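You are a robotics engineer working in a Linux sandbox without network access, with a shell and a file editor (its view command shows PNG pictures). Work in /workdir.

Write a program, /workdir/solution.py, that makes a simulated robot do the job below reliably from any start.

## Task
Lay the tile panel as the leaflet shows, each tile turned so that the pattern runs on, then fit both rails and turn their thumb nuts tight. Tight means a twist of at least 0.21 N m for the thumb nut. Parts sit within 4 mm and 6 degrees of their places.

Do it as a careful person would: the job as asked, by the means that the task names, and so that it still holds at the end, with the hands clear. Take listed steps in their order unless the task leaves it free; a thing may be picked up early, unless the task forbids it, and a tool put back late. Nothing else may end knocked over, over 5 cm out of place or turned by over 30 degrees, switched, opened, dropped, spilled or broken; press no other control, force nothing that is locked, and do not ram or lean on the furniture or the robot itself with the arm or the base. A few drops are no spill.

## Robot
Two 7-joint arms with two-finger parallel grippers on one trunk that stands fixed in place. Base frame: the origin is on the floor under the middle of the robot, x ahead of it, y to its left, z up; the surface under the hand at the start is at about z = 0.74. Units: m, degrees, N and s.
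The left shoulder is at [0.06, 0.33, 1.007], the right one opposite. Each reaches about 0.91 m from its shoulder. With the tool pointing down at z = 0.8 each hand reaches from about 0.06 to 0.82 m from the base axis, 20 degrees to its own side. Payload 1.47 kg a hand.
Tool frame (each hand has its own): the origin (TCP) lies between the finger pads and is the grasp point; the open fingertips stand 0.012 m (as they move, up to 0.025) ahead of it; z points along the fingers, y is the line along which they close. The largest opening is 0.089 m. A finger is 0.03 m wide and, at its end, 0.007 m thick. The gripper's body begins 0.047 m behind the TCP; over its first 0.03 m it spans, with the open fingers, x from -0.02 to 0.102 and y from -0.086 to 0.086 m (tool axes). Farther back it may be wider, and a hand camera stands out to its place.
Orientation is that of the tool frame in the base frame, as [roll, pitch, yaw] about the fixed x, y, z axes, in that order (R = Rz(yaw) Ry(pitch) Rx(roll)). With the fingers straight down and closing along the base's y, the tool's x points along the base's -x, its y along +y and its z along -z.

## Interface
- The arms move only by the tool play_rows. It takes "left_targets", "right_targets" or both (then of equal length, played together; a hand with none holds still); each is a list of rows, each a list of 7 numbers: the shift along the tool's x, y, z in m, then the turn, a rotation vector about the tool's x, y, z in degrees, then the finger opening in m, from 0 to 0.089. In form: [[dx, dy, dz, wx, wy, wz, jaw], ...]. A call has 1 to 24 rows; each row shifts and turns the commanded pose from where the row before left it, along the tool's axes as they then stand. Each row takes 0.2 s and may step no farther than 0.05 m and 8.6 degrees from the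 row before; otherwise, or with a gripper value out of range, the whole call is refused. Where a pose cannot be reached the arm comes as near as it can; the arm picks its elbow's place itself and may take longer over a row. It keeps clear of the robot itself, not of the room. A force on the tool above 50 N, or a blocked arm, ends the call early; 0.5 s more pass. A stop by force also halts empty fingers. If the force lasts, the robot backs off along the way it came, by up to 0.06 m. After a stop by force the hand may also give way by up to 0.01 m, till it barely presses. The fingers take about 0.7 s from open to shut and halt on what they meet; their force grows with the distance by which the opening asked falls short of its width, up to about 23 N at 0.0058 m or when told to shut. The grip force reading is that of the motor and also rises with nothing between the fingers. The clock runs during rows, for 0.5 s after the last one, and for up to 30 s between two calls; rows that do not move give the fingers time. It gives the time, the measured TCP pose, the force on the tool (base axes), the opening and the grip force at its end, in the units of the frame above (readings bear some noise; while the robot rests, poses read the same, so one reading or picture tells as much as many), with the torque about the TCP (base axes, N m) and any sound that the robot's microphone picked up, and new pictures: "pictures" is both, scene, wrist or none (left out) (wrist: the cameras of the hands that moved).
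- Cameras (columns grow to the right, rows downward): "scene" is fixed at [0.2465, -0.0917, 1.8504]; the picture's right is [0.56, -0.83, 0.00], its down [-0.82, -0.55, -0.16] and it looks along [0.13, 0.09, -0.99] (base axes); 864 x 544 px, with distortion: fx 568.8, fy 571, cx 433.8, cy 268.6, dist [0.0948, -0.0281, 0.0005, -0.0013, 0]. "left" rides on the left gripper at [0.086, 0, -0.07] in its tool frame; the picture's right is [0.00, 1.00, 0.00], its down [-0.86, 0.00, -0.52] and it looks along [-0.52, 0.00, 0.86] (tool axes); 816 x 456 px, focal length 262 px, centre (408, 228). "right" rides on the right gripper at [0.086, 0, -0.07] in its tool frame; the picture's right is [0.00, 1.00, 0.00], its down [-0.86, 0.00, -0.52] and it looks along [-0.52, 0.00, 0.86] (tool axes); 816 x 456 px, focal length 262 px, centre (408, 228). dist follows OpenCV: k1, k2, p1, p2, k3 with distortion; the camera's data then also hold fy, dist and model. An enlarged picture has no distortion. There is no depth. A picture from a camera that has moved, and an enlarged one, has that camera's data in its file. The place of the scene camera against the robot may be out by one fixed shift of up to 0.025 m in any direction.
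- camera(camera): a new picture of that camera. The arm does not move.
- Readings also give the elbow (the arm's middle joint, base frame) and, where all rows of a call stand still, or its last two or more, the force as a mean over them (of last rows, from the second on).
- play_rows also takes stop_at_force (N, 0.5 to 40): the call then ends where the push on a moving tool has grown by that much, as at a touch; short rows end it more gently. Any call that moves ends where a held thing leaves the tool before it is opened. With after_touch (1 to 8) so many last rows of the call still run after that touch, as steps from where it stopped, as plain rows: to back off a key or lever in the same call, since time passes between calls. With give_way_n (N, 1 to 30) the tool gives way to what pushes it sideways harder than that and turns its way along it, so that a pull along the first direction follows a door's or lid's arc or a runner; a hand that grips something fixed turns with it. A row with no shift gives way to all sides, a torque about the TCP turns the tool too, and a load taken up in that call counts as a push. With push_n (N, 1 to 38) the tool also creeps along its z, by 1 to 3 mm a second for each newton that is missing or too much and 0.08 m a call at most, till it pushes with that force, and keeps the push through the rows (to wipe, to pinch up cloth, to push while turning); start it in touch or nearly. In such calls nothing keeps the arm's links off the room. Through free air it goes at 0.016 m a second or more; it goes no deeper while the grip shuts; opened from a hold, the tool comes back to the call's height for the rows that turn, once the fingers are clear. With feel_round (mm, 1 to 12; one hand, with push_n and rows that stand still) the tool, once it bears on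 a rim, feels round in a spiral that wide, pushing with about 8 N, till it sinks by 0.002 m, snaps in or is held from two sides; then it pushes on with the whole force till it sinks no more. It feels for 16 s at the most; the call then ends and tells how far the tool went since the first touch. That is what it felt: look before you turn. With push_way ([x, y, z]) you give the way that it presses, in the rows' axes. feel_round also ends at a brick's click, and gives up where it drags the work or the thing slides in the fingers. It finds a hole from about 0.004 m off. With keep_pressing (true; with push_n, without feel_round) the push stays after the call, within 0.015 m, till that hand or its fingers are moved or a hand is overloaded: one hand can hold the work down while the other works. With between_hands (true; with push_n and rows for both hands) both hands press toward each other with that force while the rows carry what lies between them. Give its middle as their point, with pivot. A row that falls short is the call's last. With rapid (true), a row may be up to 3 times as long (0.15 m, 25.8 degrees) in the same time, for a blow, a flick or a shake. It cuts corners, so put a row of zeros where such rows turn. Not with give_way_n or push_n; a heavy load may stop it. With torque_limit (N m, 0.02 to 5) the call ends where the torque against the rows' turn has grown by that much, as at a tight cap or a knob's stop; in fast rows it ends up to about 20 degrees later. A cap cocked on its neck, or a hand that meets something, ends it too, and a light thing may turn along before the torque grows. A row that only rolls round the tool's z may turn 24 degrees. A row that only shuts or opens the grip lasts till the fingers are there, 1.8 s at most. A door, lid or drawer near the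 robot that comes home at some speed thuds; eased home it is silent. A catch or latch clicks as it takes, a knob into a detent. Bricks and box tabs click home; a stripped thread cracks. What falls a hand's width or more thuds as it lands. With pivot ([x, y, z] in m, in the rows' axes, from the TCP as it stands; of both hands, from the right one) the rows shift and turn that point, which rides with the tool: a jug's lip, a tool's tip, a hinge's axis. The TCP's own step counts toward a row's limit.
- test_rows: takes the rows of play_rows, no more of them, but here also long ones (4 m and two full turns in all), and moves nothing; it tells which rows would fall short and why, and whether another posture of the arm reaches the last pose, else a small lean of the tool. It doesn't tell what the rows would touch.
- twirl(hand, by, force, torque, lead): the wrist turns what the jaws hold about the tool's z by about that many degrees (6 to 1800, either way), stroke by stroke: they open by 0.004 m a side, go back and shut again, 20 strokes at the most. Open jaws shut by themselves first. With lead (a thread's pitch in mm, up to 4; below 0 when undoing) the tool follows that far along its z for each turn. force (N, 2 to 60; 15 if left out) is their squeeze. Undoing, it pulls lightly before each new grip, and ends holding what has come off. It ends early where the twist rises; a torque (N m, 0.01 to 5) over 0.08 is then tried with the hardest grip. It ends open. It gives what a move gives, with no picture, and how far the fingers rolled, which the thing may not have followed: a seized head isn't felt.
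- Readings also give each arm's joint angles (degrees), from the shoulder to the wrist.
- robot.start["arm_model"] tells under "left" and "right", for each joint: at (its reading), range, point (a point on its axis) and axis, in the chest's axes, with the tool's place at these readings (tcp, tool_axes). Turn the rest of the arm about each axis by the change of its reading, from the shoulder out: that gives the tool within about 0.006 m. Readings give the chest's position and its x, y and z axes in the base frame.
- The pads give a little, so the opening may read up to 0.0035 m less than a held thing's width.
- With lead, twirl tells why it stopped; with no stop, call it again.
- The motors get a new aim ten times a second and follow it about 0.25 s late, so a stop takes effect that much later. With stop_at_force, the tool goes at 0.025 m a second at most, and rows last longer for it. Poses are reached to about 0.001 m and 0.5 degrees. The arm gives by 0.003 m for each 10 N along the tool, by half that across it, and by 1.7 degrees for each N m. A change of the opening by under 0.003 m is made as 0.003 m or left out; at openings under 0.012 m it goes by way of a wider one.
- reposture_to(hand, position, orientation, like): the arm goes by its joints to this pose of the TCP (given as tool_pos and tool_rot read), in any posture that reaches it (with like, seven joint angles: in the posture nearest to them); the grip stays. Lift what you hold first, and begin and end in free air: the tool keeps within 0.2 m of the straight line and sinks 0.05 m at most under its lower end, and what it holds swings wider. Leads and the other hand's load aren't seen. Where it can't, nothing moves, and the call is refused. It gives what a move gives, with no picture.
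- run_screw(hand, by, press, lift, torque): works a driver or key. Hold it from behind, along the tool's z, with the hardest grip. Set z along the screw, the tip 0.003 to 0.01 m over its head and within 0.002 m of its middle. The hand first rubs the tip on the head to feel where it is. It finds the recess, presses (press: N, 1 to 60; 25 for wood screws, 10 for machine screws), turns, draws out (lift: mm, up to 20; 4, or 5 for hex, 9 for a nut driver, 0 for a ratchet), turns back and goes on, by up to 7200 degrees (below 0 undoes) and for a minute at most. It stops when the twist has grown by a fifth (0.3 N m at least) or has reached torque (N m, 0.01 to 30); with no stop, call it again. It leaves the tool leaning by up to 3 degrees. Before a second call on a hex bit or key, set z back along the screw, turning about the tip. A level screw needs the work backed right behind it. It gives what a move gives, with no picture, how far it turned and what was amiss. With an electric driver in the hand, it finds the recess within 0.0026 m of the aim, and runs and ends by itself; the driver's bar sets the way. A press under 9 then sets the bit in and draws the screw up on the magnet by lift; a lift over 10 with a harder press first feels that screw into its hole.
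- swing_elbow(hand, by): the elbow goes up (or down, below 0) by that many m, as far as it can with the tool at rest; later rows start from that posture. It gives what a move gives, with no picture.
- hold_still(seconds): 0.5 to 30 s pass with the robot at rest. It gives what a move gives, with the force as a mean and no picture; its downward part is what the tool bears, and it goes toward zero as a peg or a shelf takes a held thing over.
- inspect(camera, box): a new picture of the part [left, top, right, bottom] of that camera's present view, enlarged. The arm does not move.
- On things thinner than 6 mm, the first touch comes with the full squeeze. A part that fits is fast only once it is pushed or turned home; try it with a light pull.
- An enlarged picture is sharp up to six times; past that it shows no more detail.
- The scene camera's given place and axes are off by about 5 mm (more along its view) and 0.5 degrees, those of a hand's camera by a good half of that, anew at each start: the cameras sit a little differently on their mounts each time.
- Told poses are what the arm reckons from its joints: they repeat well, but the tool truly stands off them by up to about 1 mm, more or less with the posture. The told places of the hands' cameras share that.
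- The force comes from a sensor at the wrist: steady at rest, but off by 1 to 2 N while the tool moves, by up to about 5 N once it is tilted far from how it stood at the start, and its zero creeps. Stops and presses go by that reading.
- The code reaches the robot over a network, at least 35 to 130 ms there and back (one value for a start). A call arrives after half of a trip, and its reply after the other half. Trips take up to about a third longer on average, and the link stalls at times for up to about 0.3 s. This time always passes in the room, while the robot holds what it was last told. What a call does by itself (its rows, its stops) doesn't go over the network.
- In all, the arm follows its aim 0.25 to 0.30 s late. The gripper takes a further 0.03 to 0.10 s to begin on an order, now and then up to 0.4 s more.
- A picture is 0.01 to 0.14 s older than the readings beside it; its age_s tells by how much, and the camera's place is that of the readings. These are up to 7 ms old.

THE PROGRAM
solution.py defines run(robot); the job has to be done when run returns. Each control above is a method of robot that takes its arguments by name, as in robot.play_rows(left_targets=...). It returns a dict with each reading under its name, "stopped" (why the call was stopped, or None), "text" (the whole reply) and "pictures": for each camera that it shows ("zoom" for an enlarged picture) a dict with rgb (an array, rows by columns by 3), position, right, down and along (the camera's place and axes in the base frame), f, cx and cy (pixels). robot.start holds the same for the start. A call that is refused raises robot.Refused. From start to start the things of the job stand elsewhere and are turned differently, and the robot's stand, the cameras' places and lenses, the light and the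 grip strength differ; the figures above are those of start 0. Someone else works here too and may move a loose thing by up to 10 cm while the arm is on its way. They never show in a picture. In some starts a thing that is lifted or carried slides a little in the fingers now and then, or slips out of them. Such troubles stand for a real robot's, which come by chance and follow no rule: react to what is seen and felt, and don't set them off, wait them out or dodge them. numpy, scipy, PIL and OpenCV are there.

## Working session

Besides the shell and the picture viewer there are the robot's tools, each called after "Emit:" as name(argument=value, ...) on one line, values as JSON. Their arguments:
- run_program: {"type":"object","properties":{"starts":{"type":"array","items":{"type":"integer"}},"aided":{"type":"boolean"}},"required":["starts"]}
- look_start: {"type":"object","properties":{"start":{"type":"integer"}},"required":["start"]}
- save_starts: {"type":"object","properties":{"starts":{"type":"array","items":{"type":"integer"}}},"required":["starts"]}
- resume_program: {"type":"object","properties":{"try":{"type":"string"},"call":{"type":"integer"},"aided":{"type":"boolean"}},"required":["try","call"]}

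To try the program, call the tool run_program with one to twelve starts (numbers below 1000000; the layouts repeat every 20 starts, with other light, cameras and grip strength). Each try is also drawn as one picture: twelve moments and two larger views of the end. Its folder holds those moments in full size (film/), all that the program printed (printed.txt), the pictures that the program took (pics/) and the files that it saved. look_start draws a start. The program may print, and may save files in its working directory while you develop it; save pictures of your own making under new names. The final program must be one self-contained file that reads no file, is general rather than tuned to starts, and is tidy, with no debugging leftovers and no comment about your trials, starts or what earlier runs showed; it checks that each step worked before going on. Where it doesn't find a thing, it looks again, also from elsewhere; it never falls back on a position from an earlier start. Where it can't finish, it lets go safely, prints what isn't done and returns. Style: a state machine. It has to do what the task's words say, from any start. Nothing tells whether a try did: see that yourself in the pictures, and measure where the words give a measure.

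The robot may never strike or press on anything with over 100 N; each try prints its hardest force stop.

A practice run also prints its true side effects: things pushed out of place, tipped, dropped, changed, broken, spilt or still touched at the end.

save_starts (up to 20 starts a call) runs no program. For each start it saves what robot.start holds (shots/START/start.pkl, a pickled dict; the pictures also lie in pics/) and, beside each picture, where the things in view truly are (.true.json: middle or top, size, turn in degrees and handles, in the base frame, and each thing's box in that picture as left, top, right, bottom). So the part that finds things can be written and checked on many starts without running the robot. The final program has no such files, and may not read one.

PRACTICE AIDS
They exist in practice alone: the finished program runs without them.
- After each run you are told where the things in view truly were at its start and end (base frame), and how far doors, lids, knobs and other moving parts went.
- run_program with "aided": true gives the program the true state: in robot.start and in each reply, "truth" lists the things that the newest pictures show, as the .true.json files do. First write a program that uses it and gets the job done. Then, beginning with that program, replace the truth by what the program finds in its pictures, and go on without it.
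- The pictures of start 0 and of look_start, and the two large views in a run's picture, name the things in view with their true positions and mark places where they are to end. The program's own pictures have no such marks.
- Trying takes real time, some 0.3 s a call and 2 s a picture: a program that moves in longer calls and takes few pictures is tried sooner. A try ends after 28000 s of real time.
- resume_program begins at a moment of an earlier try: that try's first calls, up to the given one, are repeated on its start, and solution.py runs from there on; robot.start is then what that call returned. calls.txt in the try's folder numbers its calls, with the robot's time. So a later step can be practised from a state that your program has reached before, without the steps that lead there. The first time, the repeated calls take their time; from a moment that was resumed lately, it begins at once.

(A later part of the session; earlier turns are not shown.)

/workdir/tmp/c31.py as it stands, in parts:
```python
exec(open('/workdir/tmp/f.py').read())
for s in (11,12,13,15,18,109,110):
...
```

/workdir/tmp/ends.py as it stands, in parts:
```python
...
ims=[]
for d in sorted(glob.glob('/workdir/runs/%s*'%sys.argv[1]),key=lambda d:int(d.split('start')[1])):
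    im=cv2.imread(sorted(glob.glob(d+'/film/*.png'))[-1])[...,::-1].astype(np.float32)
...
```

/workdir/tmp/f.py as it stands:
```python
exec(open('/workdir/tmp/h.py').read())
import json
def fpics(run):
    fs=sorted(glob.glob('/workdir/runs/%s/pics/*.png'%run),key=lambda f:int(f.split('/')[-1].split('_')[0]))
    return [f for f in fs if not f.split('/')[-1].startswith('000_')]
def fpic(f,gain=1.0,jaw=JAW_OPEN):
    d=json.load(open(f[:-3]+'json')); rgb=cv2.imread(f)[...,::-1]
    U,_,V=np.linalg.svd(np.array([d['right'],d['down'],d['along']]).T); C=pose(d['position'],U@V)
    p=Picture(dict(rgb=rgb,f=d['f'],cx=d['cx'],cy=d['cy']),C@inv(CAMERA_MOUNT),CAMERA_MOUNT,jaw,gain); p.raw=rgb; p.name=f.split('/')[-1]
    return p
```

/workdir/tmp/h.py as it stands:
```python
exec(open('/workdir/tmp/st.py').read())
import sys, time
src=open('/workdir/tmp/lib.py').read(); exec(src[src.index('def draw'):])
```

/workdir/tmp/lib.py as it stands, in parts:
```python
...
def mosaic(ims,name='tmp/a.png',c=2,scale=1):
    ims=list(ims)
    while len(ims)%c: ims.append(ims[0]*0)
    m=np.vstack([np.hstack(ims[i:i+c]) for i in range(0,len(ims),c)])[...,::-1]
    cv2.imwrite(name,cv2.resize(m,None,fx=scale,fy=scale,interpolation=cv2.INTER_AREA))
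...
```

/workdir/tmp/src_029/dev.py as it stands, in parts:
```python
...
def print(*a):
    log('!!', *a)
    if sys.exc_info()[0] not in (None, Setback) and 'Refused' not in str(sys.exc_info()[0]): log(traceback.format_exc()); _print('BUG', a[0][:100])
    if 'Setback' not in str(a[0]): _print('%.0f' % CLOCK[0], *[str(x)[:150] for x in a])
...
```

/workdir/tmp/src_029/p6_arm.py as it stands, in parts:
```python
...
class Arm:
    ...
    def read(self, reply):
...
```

View /workdir/tmp/a.png

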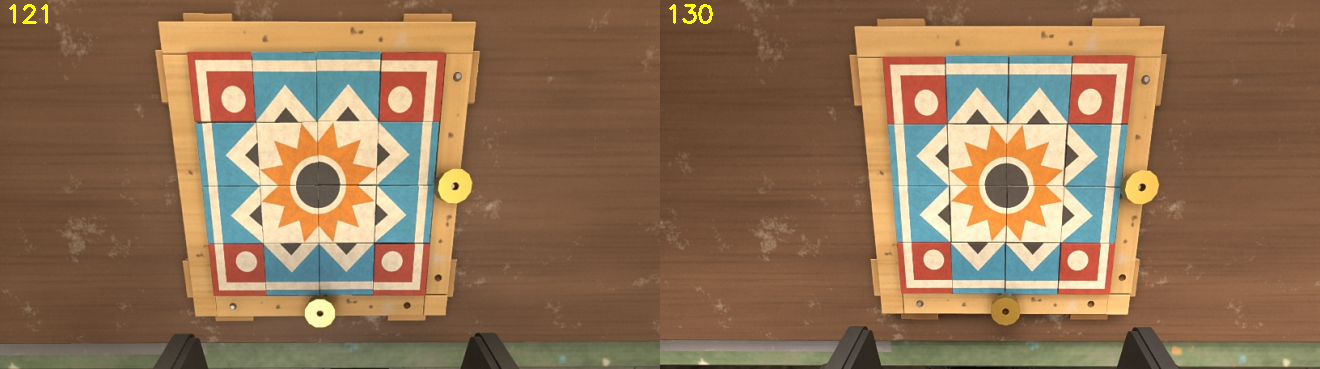

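Emit:
run_program(starts=[132,133,134,135,136,137,138,139,141,145,146,147])

```text
start 132: the program ran to its end; ended at 1412 s after 697 calls; force stops 1, the hardest at 50 N; side effects: none; picture: runs/030_start132/film.png
truly, at the start (base frame, m): little red tile middle [0.356, 0.421, 0.76], turned -89.0 degrees; little blue tile middle [0.438, 0.333, 0.76], turned -178.0 degrees; little blue tile middle [0.378, 0.24, 0.76], turned -72.0 degrees; little red tile middle [0.356, -0.145, 0.76], turned 1.0 degrees; little blue tile middle [0.513, -0.254, 0.76], turned 61.0 degrees; little orange tile middle [0.345, -0.359, 0.76], turned 178.0 degrees; little orange tile middle [0.316, 0.511, 0.748], turned -31.0 degrees; little blue tile middle [0.438, -0.233, 0.76], turned 88.0 degrees; little blue tile middle [0.469, 0.257, 0.76], turned 60.0 degrees; little orange tile middle [0.669, -0.288, 0.754], turned -95.0 degrees; little orange tile middle [0.535, -0.165, 0.76], turned -135.0 degrees; little blue tile middle [0.52, 0.333, 0.76], turned -94.0 degrees; little red tile middle [0.487, 0.503, 0.748], turned 3.0 degrees; little blue tile middle [0.354, 0.333, 0.76], turned 153.0 degrees; little blue tile middle [0.438, -0.145, 0.76], turned -90.0 degrees; little red tile middle [0.438, -0.321, 0.76], turned -93.0 degrees
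truly, at the end (base frame, m): little red tile middle [0.554, 0.126, 0.772], turned -90.0 degrees; little blue tile middle [0.504, 0.126, 0.772], turned 0.0 degrees; little blue tile middle [0.554, 0.025, 0.772], turned -90.0 degrees; little red tile middle [0.554, -0.025, 0.772], turned -180.0 degrees; little blue tile middle [0.403, 0.026, 0.772], turned 90.0 degrees; little orange tile middle [0.504, 0.026, 0.772], turned 180.0 degrees; little orange tile middle [0.504, 0.076, 0.772], turned -90.0 degrees; little blue tile middle [0.504, -0.025, 0.772], turned 180.0 degrees; little blue tile middle [0.453, 0.126, 0.772], turned 0.0 degrees; little orange tile middle [0.454, 0.026, 0.772], turned 90.0 degrees; little orange tile middle [0.454, 0.076, 0.772], turned 0.0 degrees; little blue tile middle [0.403, 0.076, 0.772], turned 90.0 degrees; little red tile middle [0.402, -0.025, 0.772], turned 90.0 degrees; little blue tile middle [0.554, 0.076, 0.772], turned -90.0 degrees; little blue tile middle [0.453, -0.025, 0.772], turned 179.0 degrees; little red tile middle [0.403, 0.126, 0.772], turned 0.0 degrees
Setback in carry: the left arm did not arrive: stopped in row 16 (left hand): the force on the tool passed its limit at 50 N (the readings are from after the stop); the commanded pose is now the measured one
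Setback in carry: the left arm did not arrive: stopped in row 7 (left hand): the held thing left the tool; the commanded pose is now the measured one
The panel is laid and fastened.

start 133: the program ran to its end; ended at 1681 s after 838 calls; force stops 0; side effects: none; picture: runs/030_start133/film.png
truly, at the start (base frame, m): little red tile middle [0.306, 0.421, 0.76], turned -89.0 degrees; little blue tile middle [0.459, 0.474, 0.759], turned 102.0 degrees; little blue tile middle [0.315, 0.257, 0.76], turned -163.0 degrees; little red tile middle [0.282, -0.155, 0.76], turned -160.0 degrees; little blue tile middle [0.306, -0.233, 0.76], turned -92.0 degrees; little orange tile middle [0.266, -0.364, 0.76], turned -46.0 degrees; little orange tile middle [0.615, 0.373, 0.755], turned 81.0 degrees; little blue tile middle [0.388, -0.233, 0.76], turned 88.0 degrees; little blue tile middle [0.494, 0.247, 0.76], turned -5.0 degrees; little orange tile middle [0.615, -0.252, 0.755], turned 13.0 degrees; little orange tile middle [0.445, -0.141, 0.76], turned -145.0 degrees; little blue tile middle [0.486, 0.356, 0.76], turned -146.0 degrees; little red tile middle [0.313, 0.346, 0.76], turned 95.0 degrees; little blue tile middle [0.359, 0.499, 0.754], turned 42.0 degrees; little blue tile middle [0.257, -0.07, 0.758], turned 179.0 degrees; little red tile middle [0.461, -0.263, 0.76], turned -77.0 degrees
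truly, at the end (base frame, m): little red tile middle [0.504, 0.127, 0.772], turned -90.0 degrees; little blue tile middle [0.454, 0.127, 0.772], turned 0.0 degrees; little blue tile middle [0.504, 0.077, 0.772], turned -90.0 degrees; little red tile middle [0.504, -0.025, 0.772], turned 180.0 degrees; little blue tile middle [0.504, 0.026, 0.772], turned -90.0 degrees; little orange tile middle [0.404, 0.026, 0.772], turned 90.0 degrees; little orange tile middle [0.454, 0.026, 0.772], turned -180.0 degrees; little blue tile middle [0.453, -0.024, 0.772], turned 180.0 degrees; little blue tile middle [0.353, 0.026, 0.772], turned 90.0 degrees; little orange tile middle [0.403, 0.076, 0.772], turned 0.0 degrees; little orange tile middle [0.454, 0.077, 0.772], turned -90.0 degrees; little blue tile middle [0.353, 0.076, 0.772], turned 90.0 degrees; little red tile middle [0.353, 0.126, 0.772], turned 0.0 degrees; little blue tile middle [0.404, 0.126, 0.772], turned 0.0 degrees; little blue tile middle [0.403, -0.025, 0.772], turned 180.0 degrees; little red tile middle [0.353, -0.025, 0.772], turned 90.0 degrees
Setback in approach: the part is no longer where it was
Setback in lay_tile: the tile came down on something
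Setback in carry: the left arm did not arrive: stopped in row 5 (left hand): the held thing left the tool; the commanded pose is now the measured one
Setback in lay_tile: the tile does not reach the plate
The panel is laid and fastened.

start 134: the program ran to its end; ended at 1371 s after 687 calls; force stops 0; side effects: none; picture: runs/030_start134/film.png
truly, at the start (base frame, m): little red tile middle [0.383, 0.512, 0.76], turned -28.0 degrees; little blue tile middle [0.478, 0.392, 0.76], turned 15.0 degrees; little blue tile middle [0.376, 0.276, 0.76], turned -164.0 degrees; little red tile middle [0.406, -0.095, 0.76], turned 1.0 degrees; little blue tile middle [0.357, -0.191, 0.758], turned 31.0 degrees; little orange tile middle [0.6, -0.336, 0.755], turned 96.0 degrees; little orange tile middle [0.476, 0.307, 0.76], turned -170.0 degrees; little blue tile middle [0.721, -0.222, 0.754], turned 36.0 degrees; little blue tile middle [0.56, 0.272, 0.76], turned -99.0 degrees; little orange tile middle [0.579, -0.193, 0.76], turned 177.0 degrees; little orange tile middle [0.57, -0.095, 0.76], turned 178.0 degrees; little blue tile middle [0.355, 0.432, 0.757], turned -177.0 degrees; little red tile middle [0.5, 0.508, 0.76], turned 64.0 degrees; little blue tile middle [0.583, 0.54, 0.756], turned -125.0 degrees; little blue tile middle [0.489, -0.122, 0.76], turned -89.0 degrees; little red tile middle [0.473, -0.187, 0.76], turned -87.0 degrees
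truly, at the end (base frame, m): little red tile middle [0.604, 0.177, 0.772], turned -90.0 degrees; little blue tile middle [0.554, 0.176, 0.772], turned 0.0 degrees; little blue tile middle [0.604, 0.126, 0.772], turned -91.0 degrees; little red tile middle [0.454, 0.177, 0.772], turned 0.0 degrees; little blue tile middle [0.553, 0.025, 0.772], turned 180.0 degrees; little orange tile middle [0.504, 0.127, 0.772], turned 0.0 degrees; little orange tile middle [0.554, 0.126, 0.772], turned -90.0 degrees; little blue tile middle [0.454, 0.126, 0.772], turned 90.0 degrees; little blue tile middle [0.604, 0.076, 0.772], turned -90.0 degrees; little orange tile middle [0.554, 0.076, 0.772], turned 180.0 degrees; little orange tile middle [0.504, 0.076, 0.772], turned 90.0 degrees; little blue tile middle [0.453, 0.076, 0.772], turned 90.0 degrees; little red tile middle [0.603, 0.025, 0.772], turned 180.0 degrees; little blue tile middle [0.504, 0.177, 0.772], turned 0.0 degrees; little blue tile middle [0.503, 0.026, 0.772], turned 180.0 degrees; little red tile middle [0.453, 0.025, 0.772], turned 90.0 degrees
The panel is laid and fastened.

start 135: the program ran to its end; ended at 1621 s after 824 calls; force stops 0; side effects: none; picture: runs/030_start135/film.png
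truly, at the start (base frame, m): little red tile middle [0.409, 0.287, 0.759], turned 41.0 degrees; little blue tile middle [0.583, 0.204, 0.76], turned 48.0 degrees; little blue tile middle [0.403, 0.102, 0.757], turned 176.0 degrees; little red tile middle [0.537, -0.286, 0.76], turned 52.0 degrees; little blue tile middle [0.598, -0.381, 0.76], turned 148.0 degrees; little orange tile middle [0.759, -0.406, 0.755], turned -96.0 degrees; little orange tile middle [0.491, 0.101, 0.76], turned -102.0 degrees; little blue tile middle [0.428, -0.5, 0.76], turned -105.0 degrees; little blue tile middle [0.593, 0.362, 0.748], turned -27.0 degrees; little orange tile middle [0.675, -0.537, 0.756], turned 49.0 degrees; little orange tile middle [0.633, -0.291, 0.76], turned 151.0 degrees; little blue tile middle [0.62, 0.113, 0.76], turned 30.0 degrees; little red tile middle [0.456, 0.183, 0.76], turned 179.0 degrees; little blue tile middle [0.494, 0.331, 0.757], turned -142.0 degrees; little blue tile middle [0.455, -0.374, 0.76], turned 105.0 degrees; little red tile middle [0.538, -0.471, 0.76], turned -93.0 degrees
truly, at the end (base frame, m): little red tile middle [0.654, -0.023, 0.772], turned -90.0 degrees; little blue tile middle [0.553, -0.174, 0.772], turned 180.0 degrees; little blue tile middle [0.604, -0.175, 0.772], turned 179.0 degrees; little red tile middle [0.654, -0.174, 0.772], turned 179.0 degrees; little blue tile middle [0.603, -0.023, 0.772], turned 0.0 degrees; little orange tile middle [0.554, -0.124, 0.772], turned 90.0 degrees; little orange tile middle [0.605, -0.125, 0.772], turned 180.0 degrees; little blue tile middle [0.655, -0.124, 0.772], turned -90.0 degrees; little blue tile middle [0.553, -0.023, 0.772], turned 0.0 degrees; little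 orange tile middle [0.553, -0.074, 0.772], turned 0.0 degrees; little orange tile middle [0.604, -0.073, 0.772], turned -90.0 degrees; little blue tile middle [0.503, -0.073, 0.772], turned 90.0 degrees; little red tile middle [0.503, -0.023, 0.772], turned 0.0 degrees; little blue tile middle [0.503, -0.124, 0.772], turned 89.0 degrees; little blue tile middle [0.655, -0.074, 0.772], turned -90.0 degrees; little red tile middle [0.503, -0.175, 0.772], turned 90.0 degrees
Setback in carry: the right arm did not arrive: stopped in row 4 (right hand): the held thing left the tool; the commanded pose is now the measured one
Setback in carry: the right arm did not arrive: stopped in row 4 (right hand): the held thing left the tool; the commanded pose is now the measured one
Setback in carry: the right arm did not arrive: stopped in row 7 (right hand): the held thing left the tool; the commanded pose is now the measured one
Setback in carry: the right arm did not arrive: stopped in row 13 (right hand): the held thing left the tool; the commanded pose is now the measured one
The panel is laid and fastened.

start 136: the program ran to its end; ended at 1398 s after 698 calls; force stops 0; side effects: none; picture: runs/030_start136/film.png
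truly, at the start (base frame, m): little red tile middle [0.422, 0.405, 0.76], turned 180.0 degrees; little blue tile middle [0.394, 0.5, 0.748], turned -89.0 degrees; little blue tile middle [0.406, 0.245, 0.76], turned -3.0 degrees; little red tile middle [0.355, -0.09, 0.757], turned 83.0 degrees; little blue tile middle [0.453, -0.241, 0.76], turned -28.0 degrees; little orange tile middle [0.364, -0.304, 0.76], turned 105.0 degrees; little orange tile middle [0.488, 0.245, 0.76], turned -92.0 degrees; little blue tile middle [0.569, -0.321, 0.76], turned -99.0 degrees; little blue tile middle [0.632, 0.223, 0.76], turned -75.0 degrees; little orange tile middle [0.57, -0.233, 0.76], turned 88.0 degrees; little orange tile middle [0.554, -0.143, 0.76], turned 175.0 degrees; little blue tile middle [0.513, 0.4, 0.76], turned 156.0 degrees; little red tile middle [0.365, 0.324, 0.76], turned -21.0 degrees; little blue tile middle [0.57, 0.485, 0.756], turned 101.0 degrees; little blue tile middle [0.444, -0.122, 0.76], turned 156.0 degrees; little red tile middle [0.5, -0.377, 0.758], turned 0.0 degrees
truly, at the end (base frame, m): little red tile middle [0.453, 0.126, 0.772], turned 0.0 degrees; little blue tile middle [0.605, 0.026, 0.772], turned -90.0 degrees; little blue tile middle [0.604, 0.076, 0.772], turned -90.0 degrees; little red tile middle [0.605, -0.025, 0.772], turned -180.0 degrees; little blue tile middle [0.554, -0.025, 0.772], turned -180.0 degrees; little orange tile middle [0.554, 0.025, 0.772], turned -180.0 degrees; little orange tile middle [0.554, 0.076, 0.772], turned -90.0 degrees; little blue tile middle [0.453, 0.075, 0.772], turned 90.0 degrees; little blue tile middle [0.503, 0.126, 0.772], turned 0.0 degrees; little orange tile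 middle [0.503, 0.076, 0.772], turned 0.0 degrees; little orange tile middle [0.504, 0.026, 0.772], turned 90.0 degrees; little blue tile middle [0.553, 0.126, 0.772], turned 0.0 degrees; little red tile middle [0.603, 0.126, 0.772], turned -90.0 degrees; little blue tile middle [0.453, 0.025, 0.772], turned 90.0 degrees; little blue tile middle [0.504, -0.025, 0.772], turned -180.0 degrees; little red tile middle [0.453, -0.026, 0.772], turned 90.0 degrees
Setback in approach: the part is no longer where it was
The panel is laid and fastened.

start 137: the program ran to its end; ended at 1473 s after 760 calls; force stops 0; side effects: none; picture: runs/030_start137/film.png
truly, at the start (base frame, m): little red tile middle [0.59, 0.303, 0.76], turned 89.0 degrees; little blue tile middle [0.454, 0.253, 0.76], turned 14.0 degrees; little blue tile middle [0.396, 0.159, 0.76], turned 112.0 degrees; little red tile middle [0.396, -0.232, 0.76], turned 81.0 degrees; little blue tile middle [0.374, -0.34, 0.76], turned 80.0 degrees; little orange tile middle [0.408, -0.438, 0.76], turned 8.0 degrees; little orange tile middle [0.488, 0.145, 0.76], turned -92.0 degrees; little blue tile middle [0.488, -0.333, 0.76], turned 88.0 degrees; little blue tile middle [0.719, 0.232, 0.748], turned 88.0 degrees; little orange tile middle [0.57, -0.333, 0.76], turned 88.0 degrees; little orange tile middle [0.57, -0.245, 0.76], turned 178.0 degrees; little blue tile middle [0.431, 0.41, 0.748], turned -61.0 degrees; little red tile middle [0.37, 0.235, 0.76], turned -90.0 degrees; little blue tile middle [0.576, 0.394, 0.755], turned 113.0 degrees; little blue tile middle [0.488, -0.245, 0.76], turned -90.0 degrees; little red tile middle [0.531, -0.414, 0.76], turned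 -101.0 degrees
truly, at the end (base frame, m): little red tile middle [0.453, -0.125, 0.772], turned 90.0 degrees; little blue tile middle [0.503, 0.026, 0.772], turned 0.0 degrees; little blue tile middle [0.554, 0.026, 0.772], turned 0.0 degrees; little red tile middle [0.604, -0.125, 0.772], turned -180.0 degrees; little blue tile middle [0.604, -0.024, 0.772], turned -90.0 degrees; little orange tile middle [0.553, -0.024, 0.772], turned -90.0 degrees; little orange tile middle [0.503, -0.025, 0.772], turned 0.0 degrees; little blue tile middle [0.604, -0.074, 0.772], turned -90.0 degrees; little blue tile middle [0.453, -0.025, 0.772], turned 90.0 degrees; little orange tile middle [0.553, -0.074, 0.772], turned 180.0 degrees; little orange tile middle [0.503, -0.075, 0.772], turned 90.0 degrees; little blue tile middle [0.503, -0.125, 0.772], turned -180.0 degrees; little red tile middle [0.604, 0.026, 0.772], turned -90.0 degrees; little blue tile middle [0.453, -0.075, 0.772], turned 90.0 degrees; little blue tile middle [0.553, -0.125, 0.772], turned -180.0 degrees; little red tile middle [0.453, 0.026, 0.772], turned 0.0 degrees
Setback in carry: the right arm did not arrive: stopped in row 8 (right hand): the held thing left the tool; the commanded pose is now the measured one
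Setback in carry: the left arm did not arrive: stopped in row 5 (left hand): the held thing left the tool; the commanded pose is now the measured one
Setback in carry: the right arm did not arrive: stopped in row 7 (right hand): the held thing left the tool; the commanded pose is now the measured one
Setback in carry: the left arm did not arrive: stopped in row 6 (left hand): the held thing left the tool; the commanded pose is now the measured one
The panel is laid and fastened.

start 138: the program ran to its end; ended at 1406 s after 709 calls; force stops 0; side effects: none; picture: runs/030_start138/film.png
truly, at the start (base frame, m): little red tile middle [0.546, 0.398, 0.76], turned 131.0 degrees; little blue tile middle [0.627, 0.362, 0.76], turned 111.0 degrees; little blue tile middle [0.402, 0.193, 0.757], turned -108.0 degrees; little red tile middle [0.467, -0.239, 0.76], turned 2.0 degrees; little blue tile middle [0.554, -0.352, 0.76], turned 107.0 degrees; little orange tile middle [0.401, -0.417, 0.756], turned -96.0 degrees; little orange tile middle [0.483, 0.171, 0.76], turned 115.0 degrees; little blue tile middle [0.538, -0.283, 0.76], turned 88.0 degrees; little blue tile middle [0.62, 0.195, 0.76], turned -3.0 degrees; little orange tile middle [0.642, -0.314, 0.76], turned 109.0 degrees; little orange tile middle [0.62, -0.195, 0.76], turned 178.0 degrees; little blue tile middle [0.535, 0.276, 0.76], turned 96.0 degrees; little red tile middle [0.649, 0.444, 0.755], turned 28.0 degrees; little blue tile middle [0.444, 0.287, 0.76], turned 114.0 degrees; little blue tile middle [0.538, -0.195, 0.76], turned -90.0 degrees; little red tile middle [0.604, -0.441, 0.755], turned 157.0 degrees
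truly, at the end (base frame, m): little red tile middle [0.653, 0.076, 0.772], turned -90.0 degrees; little blue tile middle [0.503, 0.025, 0.772], turned 90.0 degrees; little blue tile middle [0.603, 0.076, 0.772], turned 0.0 degrees; little red tile middle [0.653, -0.075, 0.772], turned 180.0 degrees; little blue tile middle [0.603, -0.076, 0.772], turned 180.0 degrees; little orange tile middle [0.603, -0.025, 0.772], turned -180.0 degrees; little orange tile middle [0.603, 0.026, 0.772], turned -90.0 degrees; little blue tile middle [0.653, -0.024, 0.772], turned -90.0 degrees; little blue tile middle [0.502, -0.026, 0.772], turned 90.0 degrees; little orange tile middle [0.552, -0.025, 0.772], turned 90.0 degrees; little orange tile middle [0.553, 0.026, 0.772], turned 0.0 degrees; little blue tile middle [0.553, 0.076, 0.772], turned 0.0 degrees; little red tile middle [0.502, -0.076, 0.772], turned 90.0 degrees; little blue tile middle [0.653, 0.026, 0.772], turned -90.0 degrees; little blue tile middle [0.552, -0.075, 0.772], turned -180.0 degrees; little red tile middle [0.502, 0.076, 0.772], turned 0.0 degrees
Setback in approach: the part is no longer where it was
The panel is laid and fastened.

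start 139: the program ran to its end; ended at 1488 s after 791 calls; force stops 0; side effects: none; picture: runs/030_start139/film.png
truly, at the start (base frame, m): little red tile middle [0.388, 0.448, 0.76], turned 43.0 degrees; little blue tile middle [0.47, 0.379, 0.76], turned 154.0 degrees; little blue tile middle [0.366, 0.25, 0.76], turned -119.0 degrees; little red tile middle [0.356, -0.077, 0.758], turned 8.0 degrees; little blue tile middle [0.406, -0.233, 0.76], turned -92.0 degrees; little orange tile middle [0.359, -0.307, 0.759], turned 38.0 degrees; little orange tile middle [0.488, 0.245, 0.76], turned -92.0 degrees; little blue tile middle [0.488, -0.233, 0.76], turned 88.0 degrees; little blue tile middle [0.57, 0.245, 0.76], turned -3.0 degrees; little orange tile middle [0.57, -0.233, 0.76], turned 88.0 degrees; little orange tile middle [0.57, -0.145, 0.76], turned 178.0 degrees; little blue tile middle [0.59, 0.321, 0.76], turned -46.0 degrees; little red tile middle [0.501, 0.492, 0.754], turned 88.0 degrees; little blue tile middle [0.58, 0.505, 0.748], turned 179.0 degrees; little blue tile middle [0.447, -0.14, 0.76], turned -105.0 degrees; little red tile middle [0.718, -0.231, 0.754], turned -95.0 degrees
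truly, at the end (base frame, m): little red tile middle [0.604, 0.127, 0.772], turned -90.0 degrees; little blue tile middle [0.604, 0.026, 0.772], turned -90.0 degrees; little blue tile middle [0.604, 0.077, 0.772], turned -90.0 degrees; little red tile middle [0.453, -0.025, 0.772], turned 90.0 degrees; little blue tile middle [0.553, -0.025, 0.772], turned 180.0 degrees; little orange tile middle [0.553, 0.025, 0.772], turned -180.0 degrees; little orange tile middle [0.553, 0.075, 0.772], turned -90.0 degrees; little blue tile middle [0.453, 0.026, 0.772], turned 90.0 degrees; little blue tile middle [0.553, 0.127, 0.772], turned 0.0 degrees; little orange tile middle [0.503, 0.076, 0.772], turned 0.0 degrees; little orange tile middle [0.503, 0.026, 0.772], turned 90.0 degrees; little blue tile middle [0.503, 0.127, 0.772], turned 0.0 degrees; little red tile middle [0.604, -0.025, 0.772], turned 180.0 degrees; little blue tile middle [0.452, 0.076, 0.772], turned 90.0 degrees; little blue tile middle [0.503, -0.024, 0.772], turned 180.0 degrees; little red tile middle [0.452, 0.126, 0.772], turned 0.0 degrees
Setback in carry: the left arm did not arrive: stopped in row 4 (left hand): the held thing left the tool; the commanded pose is now the measured one
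Setback in carry: the right arm did not arrive: stopped in row 7 (right hand): the held thing left the tool; the commanded pose is now the measured one
The panel is laid and fastened.

start 141: the program ran to its end; ended at 1356 s after 711 calls; force stops 0; side effects: none; picture: runs/030_start141/film.png
truly, at the start (base frame, m): little red tile middle [0.395, 0.439, 0.76], turned 130.0 degrees; little blue tile middle [0.379, 0.551, 0.748], turned -101.0 degrees; little blue tile middle [0.444, 0.309, 0.76], turned -98.0 degrees; little red tile middle [0.406, -0.095, 0.76], turned 1.0 degrees; little blue tile middle [0.384, -0.227, 0.76], turned 96.0 degrees; little orange tile middle [0.407, -0.334, 0.756], turned -75.0 degrees; little orange tile middle [0.742, 0.36, 0.748], turned -125.0 degrees; little blue tile middle [0.566, -0.341, 0.755], turned -19.0 degrees; little blue tile middle [0.57, 0.295, 0.76], turned -3.0 degrees; little orange tile middle [0.588, -0.213, 0.76], turned 102.0 degrees; little orange tile middle [0.582, -0.1, 0.76], turned 91.0 degrees; little blue tile middle [0.581, 0.395, 0.76], turned 30.0 degrees; little red tile middle [0.351, 0.338, 0.756], turned 176.0 degrees; little blue tile middle [0.481, 0.438, 0.76], turned 156.0 degrees; little blue tile middle [0.496, -0.107, 0.76], turned 52.0 degrees; little red tile middle [0.498, -0.251, 0.76], turned 90.0 degrees
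truly, at the end (base frame, m): little red tile middle [0.604, 0.177, 0.772], turned -90.0 degrees; little blue tile middle [0.605, 0.076, 0.772], turned -90.0 degrees; little blue tile middle [0.604, 0.127, 0.772], turned -90.0 degrees; little red tile middle [0.604, 0.025, 0.772], turned -180.0 degrees; little blue tile middle [0.554, 0.026, 0.772], turned 180.0 degrees; little orange tile middle [0.554, 0.126, 0.772], turned -90.0 degrees; little orange tile middle [0.504, 0.076, 0.772], turned 90.0 degrees; little blue tile middle [0.453, 0.075, 0.772], turned 90.0 degrees; little blue tile middle [0.504, 0.177, 0.772], turned 0.0 degrees; little orange tile middle [0.555, 0.076, 0.772], turned -180.0 degrees; little orange tile middle [0.504, 0.126, 0.772], turned 0.0 degrees; little blue tile middle [0.503, 0.025, 0.772], turned -180.0 degrees; little red tile middle [0.453, 0.025, 0.772], turned 90.0 degrees; little blue tile middle [0.554, 0.177, 0.772], turned 0.0 degrees; little blue tile middle [0.454, 0.126, 0.772], turned 90.0 degrees; little red tile middle [0.454, 0.176, 0.772], turned 0.0 degrees
Not confirmed by the last look: the near nut.
The panel is laid and fastened.

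start 145: the program ran to its end; ended at 1381 s after 697 calls; force stops 0; side effects: none; picture: runs/030_start145/film.png
truly, at the start (base frame, m): little red tile middle [0.516, 0.502, 0.748], turned -73.0 degrees; little blue tile middle [0.379, 0.383, 0.76], turned -148.0 degrees; little blue tile middle [0.406, 0.245, 0.76], turned -3.0 degrees; little red tile middle [0.417, -0.166, 0.76], turned -80.0 degrees; little blue tile middle [0.391, -0.24, 0.76], turned 17.0 degrees; little orange tile middle [0.399, -0.35, 0.76], turned -20.0 degrees; little orange tile middle [0.488, 0.245, 0.76], turned -92.0 degrees; little blue tile middle [0.488, -0.233, 0.76], turned 88.0 degrees; little blue tile middle [0.563, 0.235, 0.76], turned 23.0 degrees; little orange tile middle [0.718, -0.215, 0.755], turned -50.0 degrees; little orange tile middle [0.572, -0.194, 0.76], turned 143.0 degrees; little blue tile middle [0.509, 0.421, 0.76], turned 176.0 degrees; little red tile middle [0.399, 0.502, 0.748], turned -70.0 degrees; little blue tile middle [0.475, 0.322, 0.76], turned 103.0 degrees; little blue tile middle [0.488, -0.145, 0.76], turned -90.0 degrees; little red tile middle [0.509, -0.39, 0.755], turned 30.0 degrees
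truly, at the end (base frame, m): little red tile middle [0.453, 0.127, 0.772], turned 0.0 degrees; little blue tile middle [0.604, 0.076, 0.772], turned -90.0 degrees; little blue tile middle [0.604, 0.024, 0.772], turned -91.0 degrees; little red tile middle [0.453, -0.025, 0.772], turned 90.0 degrees; little blue tile middle [0.553, -0.025, 0.772], turned 180.0 degrees; little orange tile middle [0.554, 0.025, 0.772], turned 180.0 degrees; little orange tile middle [0.554, 0.076, 0.772], turned -90.0 degrees; little blue tile middle [0.503, -0.024, 0.772], turned 180.0 degrees; little blue tile middle [0.453, 0.077, 0.772], turned 90.0 degrees; little orange tile middle [0.503, 0.026, 0.772], turned 90.0 degrees; little orange tile middle [0.503, 0.076, 0.772], turned -1.0 degrees; little blue tile middle [0.504, 0.127, 0.772], turned 0.0 degrees; little red tile middle [0.604, 0.126, 0.772], turned -90.0 degrees; little blue tile middle [0.554, 0.126, 0.772], turned 0.0 degrees; little blue tile middle [0.453, 0.025, 0.772], turned 90.0 degrees; little red tile middle [0.603, -0.026, 0.772], turned 180.0 degrees
The panel is laid and fastened.

start 146: the program ran to its end; ended at 1352 s after 671 calls; force stops 0; side effects: none; picture: runs/030_start146/film.png
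truly, at the start (base frame, m): little red tile middle [0.335, 0.414, 0.76], turned -43.0 degrees; little blue tile middle [0.409, 0.459, 0.748], turned -2.0 degrees; little blue tile middle [0.34, 0.177, 0.76], turned 87.0 degrees; little red tile middle [0.346, -0.219, 0.76], turned 43.0 degrees; little blue tile middle [0.334, -0.305, 0.76], turned 155.0 degrees; little orange tile middle [0.324, -0.382, 0.76], turned -8.0 degrees; little orange tile middle [0.438, 0.195, 0.76], turned -92.0 degrees; little blue tile middle [0.438, -0.283, 0.76], turned 88.0 degrees; little blue tile middle [0.554, 0.191, 0.76], turned 87.0 degrees; little orange tile middle [0.523, -0.325, 0.76], turned -37.0 degrees; little orange tile middle [0.539, -0.228, 0.76], turned -158.0 degrees; little blue tile middle [0.53, 0.312, 0.76], turned 1.0 degrees; little red tile middle [0.33, 0.327, 0.76], turned -103.0 degrees; little blue tile middle [0.516, 0.451, 0.748], turned -10.0 degrees; little blue tile middle [0.438, -0.195, 0.76], turned -90.0 degrees; little red tile middle [0.439, -0.427, 0.758], turned 71.0 degrees
truly, at the end (base frame, m): little red tile middle [0.402, 0.076, 0.772], turned 0.0 degrees; little blue tile middle [0.502, 0.076, 0.772], turned 0.0 degrees; little blue tile middle [0.554, -0.024, 0.772], turned -90.0 degrees; little red tile middle [0.554, -0.075, 0.772], turned 180.0 degrees; little blue tile middle [0.554, 0.026, 0.772], turned -90.0 degrees; little orange tile middle [0.504, 0.026, 0.772], turned -90.0 degrees; little orange tile middle [0.503, -0.025, 0.772], turned 180.0 degrees; little blue tile middle [0.503, -0.075, 0.772], turned 180.0 degrees; little blue tile middle [0.403, -0.025, 0.772], turned 90.0 degrees; little orange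 tile middle [0.453, 0.026, 0.772], turned 0.0 degrees; little orange tile middle [0.453, -0.025, 0.772], turned 90.0 degrees; little blue tile middle [0.452, 0.076, 0.772], turned 0.0 degrees; little red tile middle [0.553, 0.076, 0.772], turned -90.0 degrees; little blue tile middle [0.402, 0.025, 0.772], turned 90.0 degrees; little blue tile middle [0.453, -0.076, 0.772], turned 180.0 degrees; little red tile middle [0.402, -0.076, 0.772], turned 90.0 degrees
The panel is laid and fastened.

start 147: the program ran to its end; ended at 1413 s after 729 calls; force stops 0; side effects: none; picture: runs/030_start147/film.png
truly, at the start (base frame, m): little red tile middle [0.46, 0.222, 0.76], turned 157.0 degrees; little blue tile middle [0.388, 0.233, 0.76], turned -178.0 degrees; little red tile middle [0.256, -0.231, 0.758], turned -93.0 degrees; little blue tile middle [0.306, -0.333, 0.76], turned -92.0 degrees; little orange tile middle [0.335, -0.404, 0.76], turned 159.0 degrees; little orange tile middle [0.388, 0.145, 0.76], turned -92.0 degrees; little blue tile middle [0.388, -0.333, 0.76], turned 88.0 degrees; little blue tile middle [0.56, 0.155, 0.76], turned 90.0 degrees; little orange tile middle [0.47, -0.333, 0.76], turned 88.0 degrees; little orange tile middle [0.47, -0.245, 0.76], turned 178.0 degrees; little blue tile middle [0.553, 0.251, 0.76], turned 128.0 degrees; little red tile middle [0.306, 0.233, 0.76], turned 179.0 degrees; little blue tile middle [0.388, 0.321, 0.76], turned 88.0 degrees; little blue tile middle [0.385, -0.218, 0.76], turned 97.0 degrees; little red tile middle [0.42, -0.453, 0.76], turned -75.0 degrees; frame rail middle [0.572, -0.324, 0.757], turned 73.0 degrees
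truly, at the end (base frame, m): little red tile middle [0.354, 0.027, 0.772], turned 0.0 degrees; little blue tile middle [0.404, 0.027, 0.772], turned 0.0 degrees; little blue tile middle [0.404, -0.125, 0.772], turned 180.0 degrees; little red tile middle [0.354, -0.126, 0.772], turned 90.0 degrees; little blue tile middle [0.455, -0.125, 0.772], turned 180.0 degrees; little orange tile middle [0.455, -0.024, 0.772], turned -90.0 degrees; little orange tile middle [0.404, -0.075, 0.772], turned 90.0 degrees; little blue tile middle [0.505, -0.023, 0.772], turned -90.0 degrees; little blue tile middle [0.353, -0.075, 0.772], turned 90.0 degrees; little orange tile middle [0.455, -0.074, 0.772], turned 180.0 degrees; little orange tile middle [0.404, -0.023, 0.772], turned 0.0 degrees; little blue tile middle [0.354, -0.024, 0.772], turned 90.0 degrees; little red tile middle [0.505, 0.027, 0.772], turned -90.0 degrees; little blue tile middle [0.455, 0.026, 0.772], turned 0.0 degrees; little blue tile middle [0.505, -0.073, 0.772], turned -90.0 degrees; little red tile middle [0.505, -0.126, 0.772], turned -180.0 degrees
Setback in approach: the part is no longer where it was
Setback in approach: it found no way there; nothing moved
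Setback in approach: it found no way there; nothing moved
Setback in approach: it found no way there; nothing moved
Setback in carry: the left arm did not arrive: stopped in row 5 (left hand): the held thing left the tool; the commanded pose is now the measured one
The panel is laid and fastened.
```

```bash
cd /workdir && for s in 123 127 126; do echo == $s; grep -v -E "s (play_rows|inspect|reposture_to|test_rows|twirl|camera)$" runs/029_start$s/calls.txt | cut -c1-200 | head -12; done
```

```text
== 123
== 127
== 126
```

```bash
cd /workdir && cat > tmp/ends2.py <<'EOF'
exec(open('/workdir/tmp/f.py').read())
ims=[]
for d in sorted(glob.glob('/workdir/runs/%s*'%sys.argv[1]),key=lambda d:int(d.split('start')[1])):
    r=d.split('/')[-1]
    f=fpics(r)[-1]; c=cv2.imread(f)[...,::-1]; h,w=c.shape[:2]; c=c[:, w//2-int(h*.58):w//2+int(h*.58)]
    c=cv2.resize(c,(348,300),interpolation=cv2.INTER_AREA).copy()
    cv2.putText(c,r.split('start')[1],(5,22),0,0.8,(255,255,0),2); ims.append(c)
mosaic(ims,'tmp/a.png',4,1)
EOF
python tmp/ends2.py 030; head -c 600 runs/030_start132/calls.txt; ls runs/030_start132/film runs/030_start132/pics | head -30
```

```text
1 2.8 s reposture_to
2 3.8 s play_rows
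3 7.1 s reposture_to
4 8.1 s play_rows
5 8.2 s inspect
6 9.6 s reposture_to
7 10.7 s play_rows
8 10.8 s inspect
9 13.5 s reposture_to
10 14.6 s play_rows
11 14.7 s inspect
12 21.1 s reposture_to
13 22.2 s play_rows
14 22.3 s inspect
15 24.7 s reposture_to
16 25.8 s play_rows
17 25.9 s inspect
18 27.2 s reposture_to
19 28.2 s play_rows
20 28.3 s inspect
21 29.4 s play_rows
22 32.1 s reposture_to
23 33.1 s play_rows
24 33.2 s inspect
25 34.3 s play_rows
26 36.8 s reposture_to
27 37.9 s play_rows
28 38.0 s inspect
29 39.1 s play_rows
30 41.7 s reposture_to
3runs/030_start132/film:
00_0s.png
01_39s.png
02_92s.png
03_136s.png
04_217s.png
05_303s.png
06_472s.png
07_649s.png
08_802s.png
09_939s.png
10_1216s.png
11_1412s.png

runs/030_start132/pics:
000_left.json
000_left.png
000_right.json
000_right.png
000_scene.json
000_scene.png
006_zoom.json
006_zoom.png
009_zoom.json
009_zoom.png
013_zoom.json
013_zoom.png
017_zoom.json
017_zoom.png
020_zoom.json
```

View /workdir/tmp/a.png

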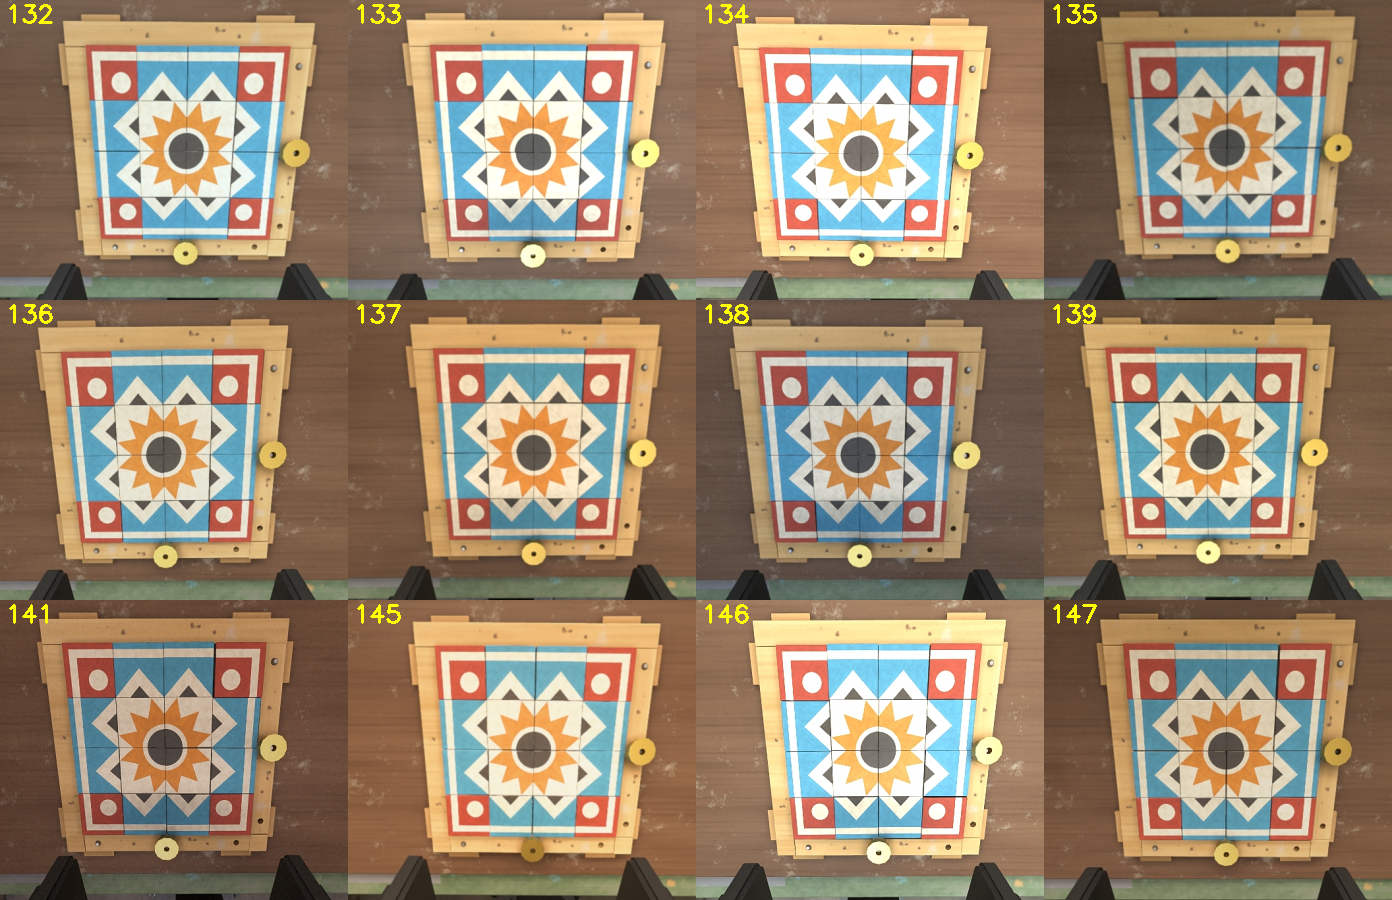

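```bash
cd /workdir && awk '{c=substr($4,1,1); if($4=="reposture_to")c="R"; if($4=="inspect")c="I"; if($4=="test_rows")c="T"; if($4=="twirl")c="W"; if(c=="T")printf "\n%s@%d ",$1,$2; printf "%s",c}' runs/030_start132/calls.txt; echo; cat runs/030_start132/printed.txt | cut -c1-150
```

```text
RpRpIRpIRpIRpIRpIRpIpRpIpRpIpRppppRpcRpRpIRpIRpIRpIRpIRpIpRpIpRpIpRppppRpIRpRpIRpI
83@124 Tpppppppp
92@137 TppppRpIRpIRpIRpI
109@166 TpppppIpppppppppppppRpIRpI
135@205 TpppppIpppppppppppppRpIRpI
161@246 TpppppIpppppppppppppRpIRpRpI
189@289 TpppppIpppppppppppppRpIRpRpI
217@335 TpppppIpppppppppppppRpIRpI
243@379 TpppppIpppppppppppppRpIRpRpI
271@426 TpppppIpppppppppppppRpIRpI
297@473 TppppppIpppppppppppppRpIRpRpI
326@525 TpppppIpppppppppppppRpIRpRpI
354@570 TpppppIpppppppppppppRpIRpI
380@612 TppppppIpppppppppppppRpIRpI
407@657 TpppppIpppppppppppppRpIRpI
433@698 TpppppIpppppppppppppRpIRpRpI
461@744 TppppppppRpIRpIRpI
479@775 TpppppIpppppppppppppRpIRpRpI
507@820 TpppppIpppppppppppppRpIRpRpI
535@866 TppppppIpppppppppppppRpIRpRpI
564@914 TpppppIpppppppppppppRpIRpRpIpRpI
596@964 TpppppIpppppppppppppRpIRpRpIpRpIpRpI
632@1021 TpppppIppWWWppppppppppppRpRpIpRpIpRpI
669@1225 TpppppIppWWWppppppppppppRpIRp
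Setback in carry: the left arm did not arrive: stopped in row 16 (left hand): the force on the tool passed its limit at 50 N (the readings are from af
Setback in carry: the left arm did not arrive: stopped in row 7 (left hand): the held thing left the tool; the commanded pose is now the measured one
The panel is laid and fastened.
```

```bash
cd /workdir && cat > tmp/v2.py <<'EOF'
exec(open('/workdir/tmp/f.py').read())
ims=[]
for f in sys.argv[2:]:
    f=glob.glob('/workdir/runs/%s/%s*png'%(sys.argv[1],f))[0]
    c=cv2.imread(f)[...,::-1]; c=cv2.resize(c,(680,400),interpolation=cv2.INTER_AREA).copy()
    cv2.putText(c,f.split('/')[-1],(5,22),0,0.7,(255,255,0),2); ims.append(c)
mosaic(ims,'tmp/a.png',2,1)
EOF
ls runs/030_start132/pics | grep png | sed -n 20,36p | tr '\n' ' '; sed -n 76,100p runs/030_start132/calls.txt | tr '\n' ';'; python tmp/v2.py 030_start132 film/02 film/03 pics/080 pics/083 pics/099 pics/102
```

```text
078_zoom.png 090_zoom.png 096_zoom.png 100_zoom.png 120_zoom.png 124_zoom.png 127_zoom.png 131_zoom.png 138_zoom.png 157_zoom.png 161_zoom.png 168_zoom.png 186_zoom.png 190_zoom.png 197_zoom.png 215_zoom.png 221_zoom.png 76 113.1 s play_rows;77 116.7 s reposture_to;78 117.8 s play_rows;79 117.9 s inspect;80 122.3 s reposture_to;81 123.6 s play_rows;82 123.7 s inspect;83 124.2 s test_rows;84 125.2 s play_rows;85 127.0 s play_rows;86 128.9 s play_rows;87 130.3 s play_rows;88 134.2 s play_rows;89 135.2 s play_rows;90 135.9 s play_rows;91 137.6 s play_rows;92 137.7 s test_rows;93 139.6 s play_rows;94 143.9 s play_rows;95 145.2 s play_rows;96 147.2 s play_rows;97 148.6 s reposture_to;98 150.3 s play_rows;99 150.4 s inspect;100 153.6 s reposture_to;Traceback (most recent call last):
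  File "/workdir/tmp/v2.py", line 4, in <module>
    f=glob.glob('/workdir/runs/%s/%s*png'%(sys.argv[1],f))[0]
      ~~~~~~~~~~~~~~~~~~~~~~~~~~~~~~~~~~~~~~~~~~~~~~~~~~~~^^^
IndexError: list index out of range
```

View /workdir/tmp/a.png

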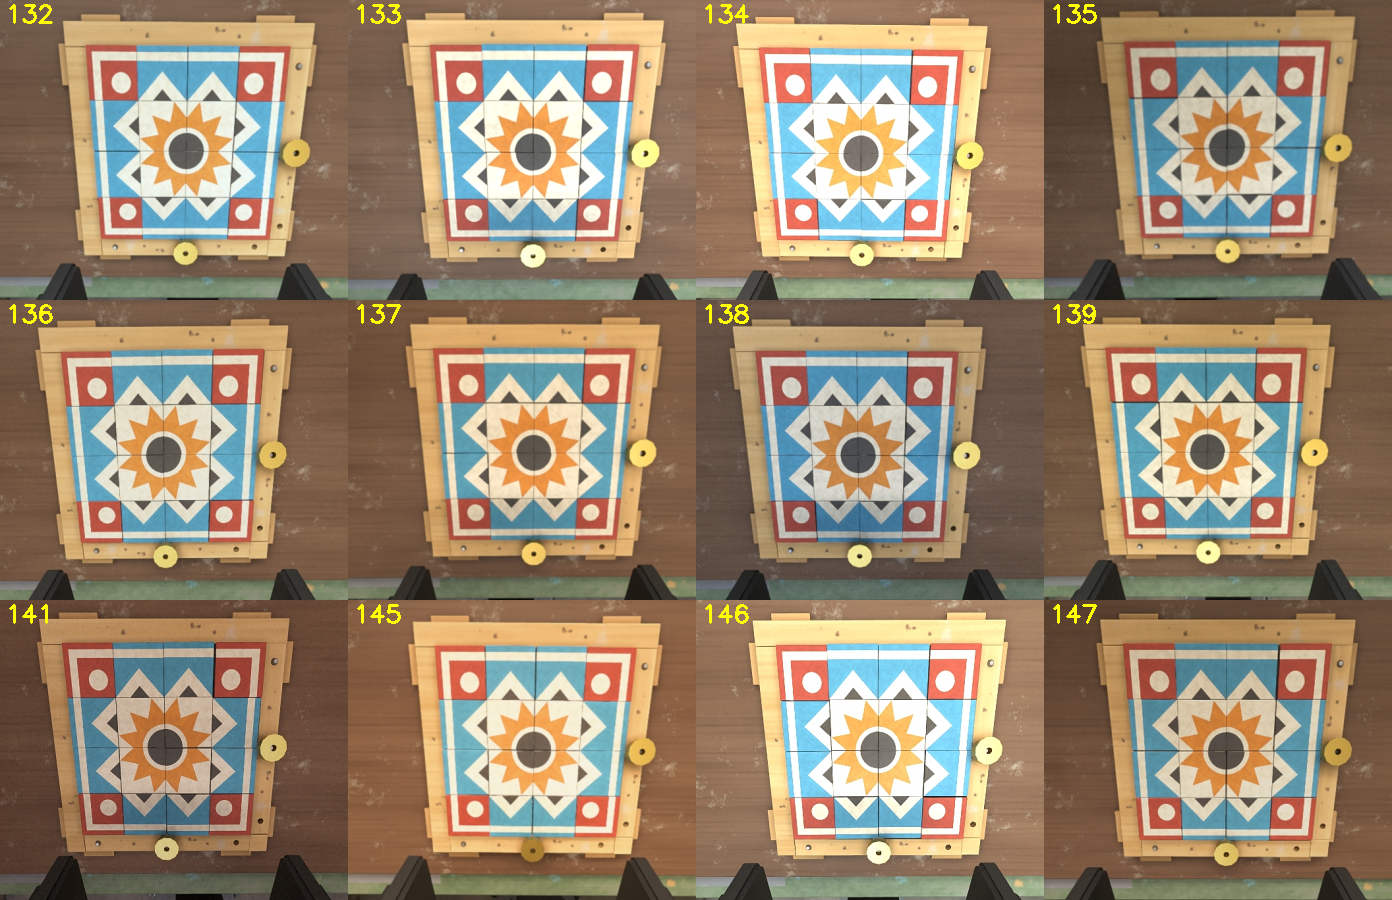

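```bash
cd /workdir && cat > tmp/v2.py <<'EOF'
exec(open('/workdir/tmp/f.py').read())
run=sys.argv[1]
calls=[l.split() for l in open('/workdir/runs/%s/calls.txt'%run)]
shots=[int(c[0]) for c in calls if c[3] in('inspect','camera')]
P=fpics(run); print(len(shots),len(P))
ims=[]
for a in sys.argv[2:]:
    f=glob.glob('/workdir/runs/%s/%s*png'%(run,a))[0] if a.startswith('film') else P[shots.index(int(a))]
    c=cv2.imread(f)[...,::-1]; c=cv2.resize(c,(680,400),interpolation=cv2.INTER_AREA).copy()
    cv2.putText(c,a,(5,22),0,0.7,(255,255,0),2); ims.append(c); print(a,f)
mosaic(ims,'tmp/a.png',2,1)
EOF
ls runs/030_start132/pics | grep png | tr '\n' ' '; python tmp/v2.py 030_start132 film/02 film/03 && echo ok
```

```text
000_left.png 000_right.png 000_scene.png 006_zoom.png 009_zoom.png 013_zoom.png 017_zoom.png 020_zoom.png 024_zoom.png 029_zoom.png 033_zoom.png 045_left.png 051_zoom.png 054_zoom.png 058_zoom.png 062_zoom.png 065_zoom.png 069_zoom.png 074_zoom.png 078_zoom.png 090_zoom.png 096_zoom.png 100_zoom.png 120_zoom.png 124_zoom.png 127_zoom.png 131_zoom.png 138_zoom.png 157_zoom.png 161_zoom.png 168_zoom.png 186_zoom.png 190_zoom.png 197_zoom.png 215_zoom.png 221_zoom.png 228_zoom.png 246_zoom.png 251_zoom.png 259_zoom.png 276_zoom.png 280_zoom.png 287_zoom.png 304_zoom.png 310_zoom.png 317_zoom.png 334_zoom.png 338_zoom.png 346_zoom.png 363_zoom.png 369_zoom.png 376_zoom.png 393_zoom.png 398_zoom.png 405_zoom.png 422_zoom.png 425_zoom.png 434_zoom.png 451_zoom.png 454_zoom.png 461_zoom.png 478_zoom.png 481_zoom.png 488_zoom.png 505_zoom.png 510_zoom.png 523_zoom.png 526_zoom.png 529_zoom.png 536_zoom.png 553_zoom.png 558_zoom.png 565_zoom.png 582_zoom.png 587_zoom.png 595_zoom.png 612_zoom.png 617_zoom.png 624_zoom.png 641_zoom.png 646_zoom.png 650_zoom.png 657_zoom.png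 674_zoom.png 679_zoom.png 683_zoom.png 687_zoom.png 694_zoom.png 718_zoom.png 723_zoom.png 727_zoom.png 734_zoom.png 756_zoom.png 90 90
film/02 /workdir/runs/030_start132/film/02_92s.png
film/03 /workdir/runs/030_start132/film/03_136s.png
ok
```

```bash
cd /workdir && python tmp/v2.py 030_start132 film/02 film/03 79 82 99 102
```

```text
90 90
film/02 /workdir/runs/030_start132/film/02_92s.png
film/03 /workdir/runs/030_start132/film/03_136s.png
79 /workdir/runs/030_start132/pics/096_zoom.png
82 /workdir/runs/030_start132/pics/100_zoom.png
99 /workdir/runs/030_start132/pics/120_zoom.png
102 /workdir/runs/030_start132/pics/124_zoom.png
```

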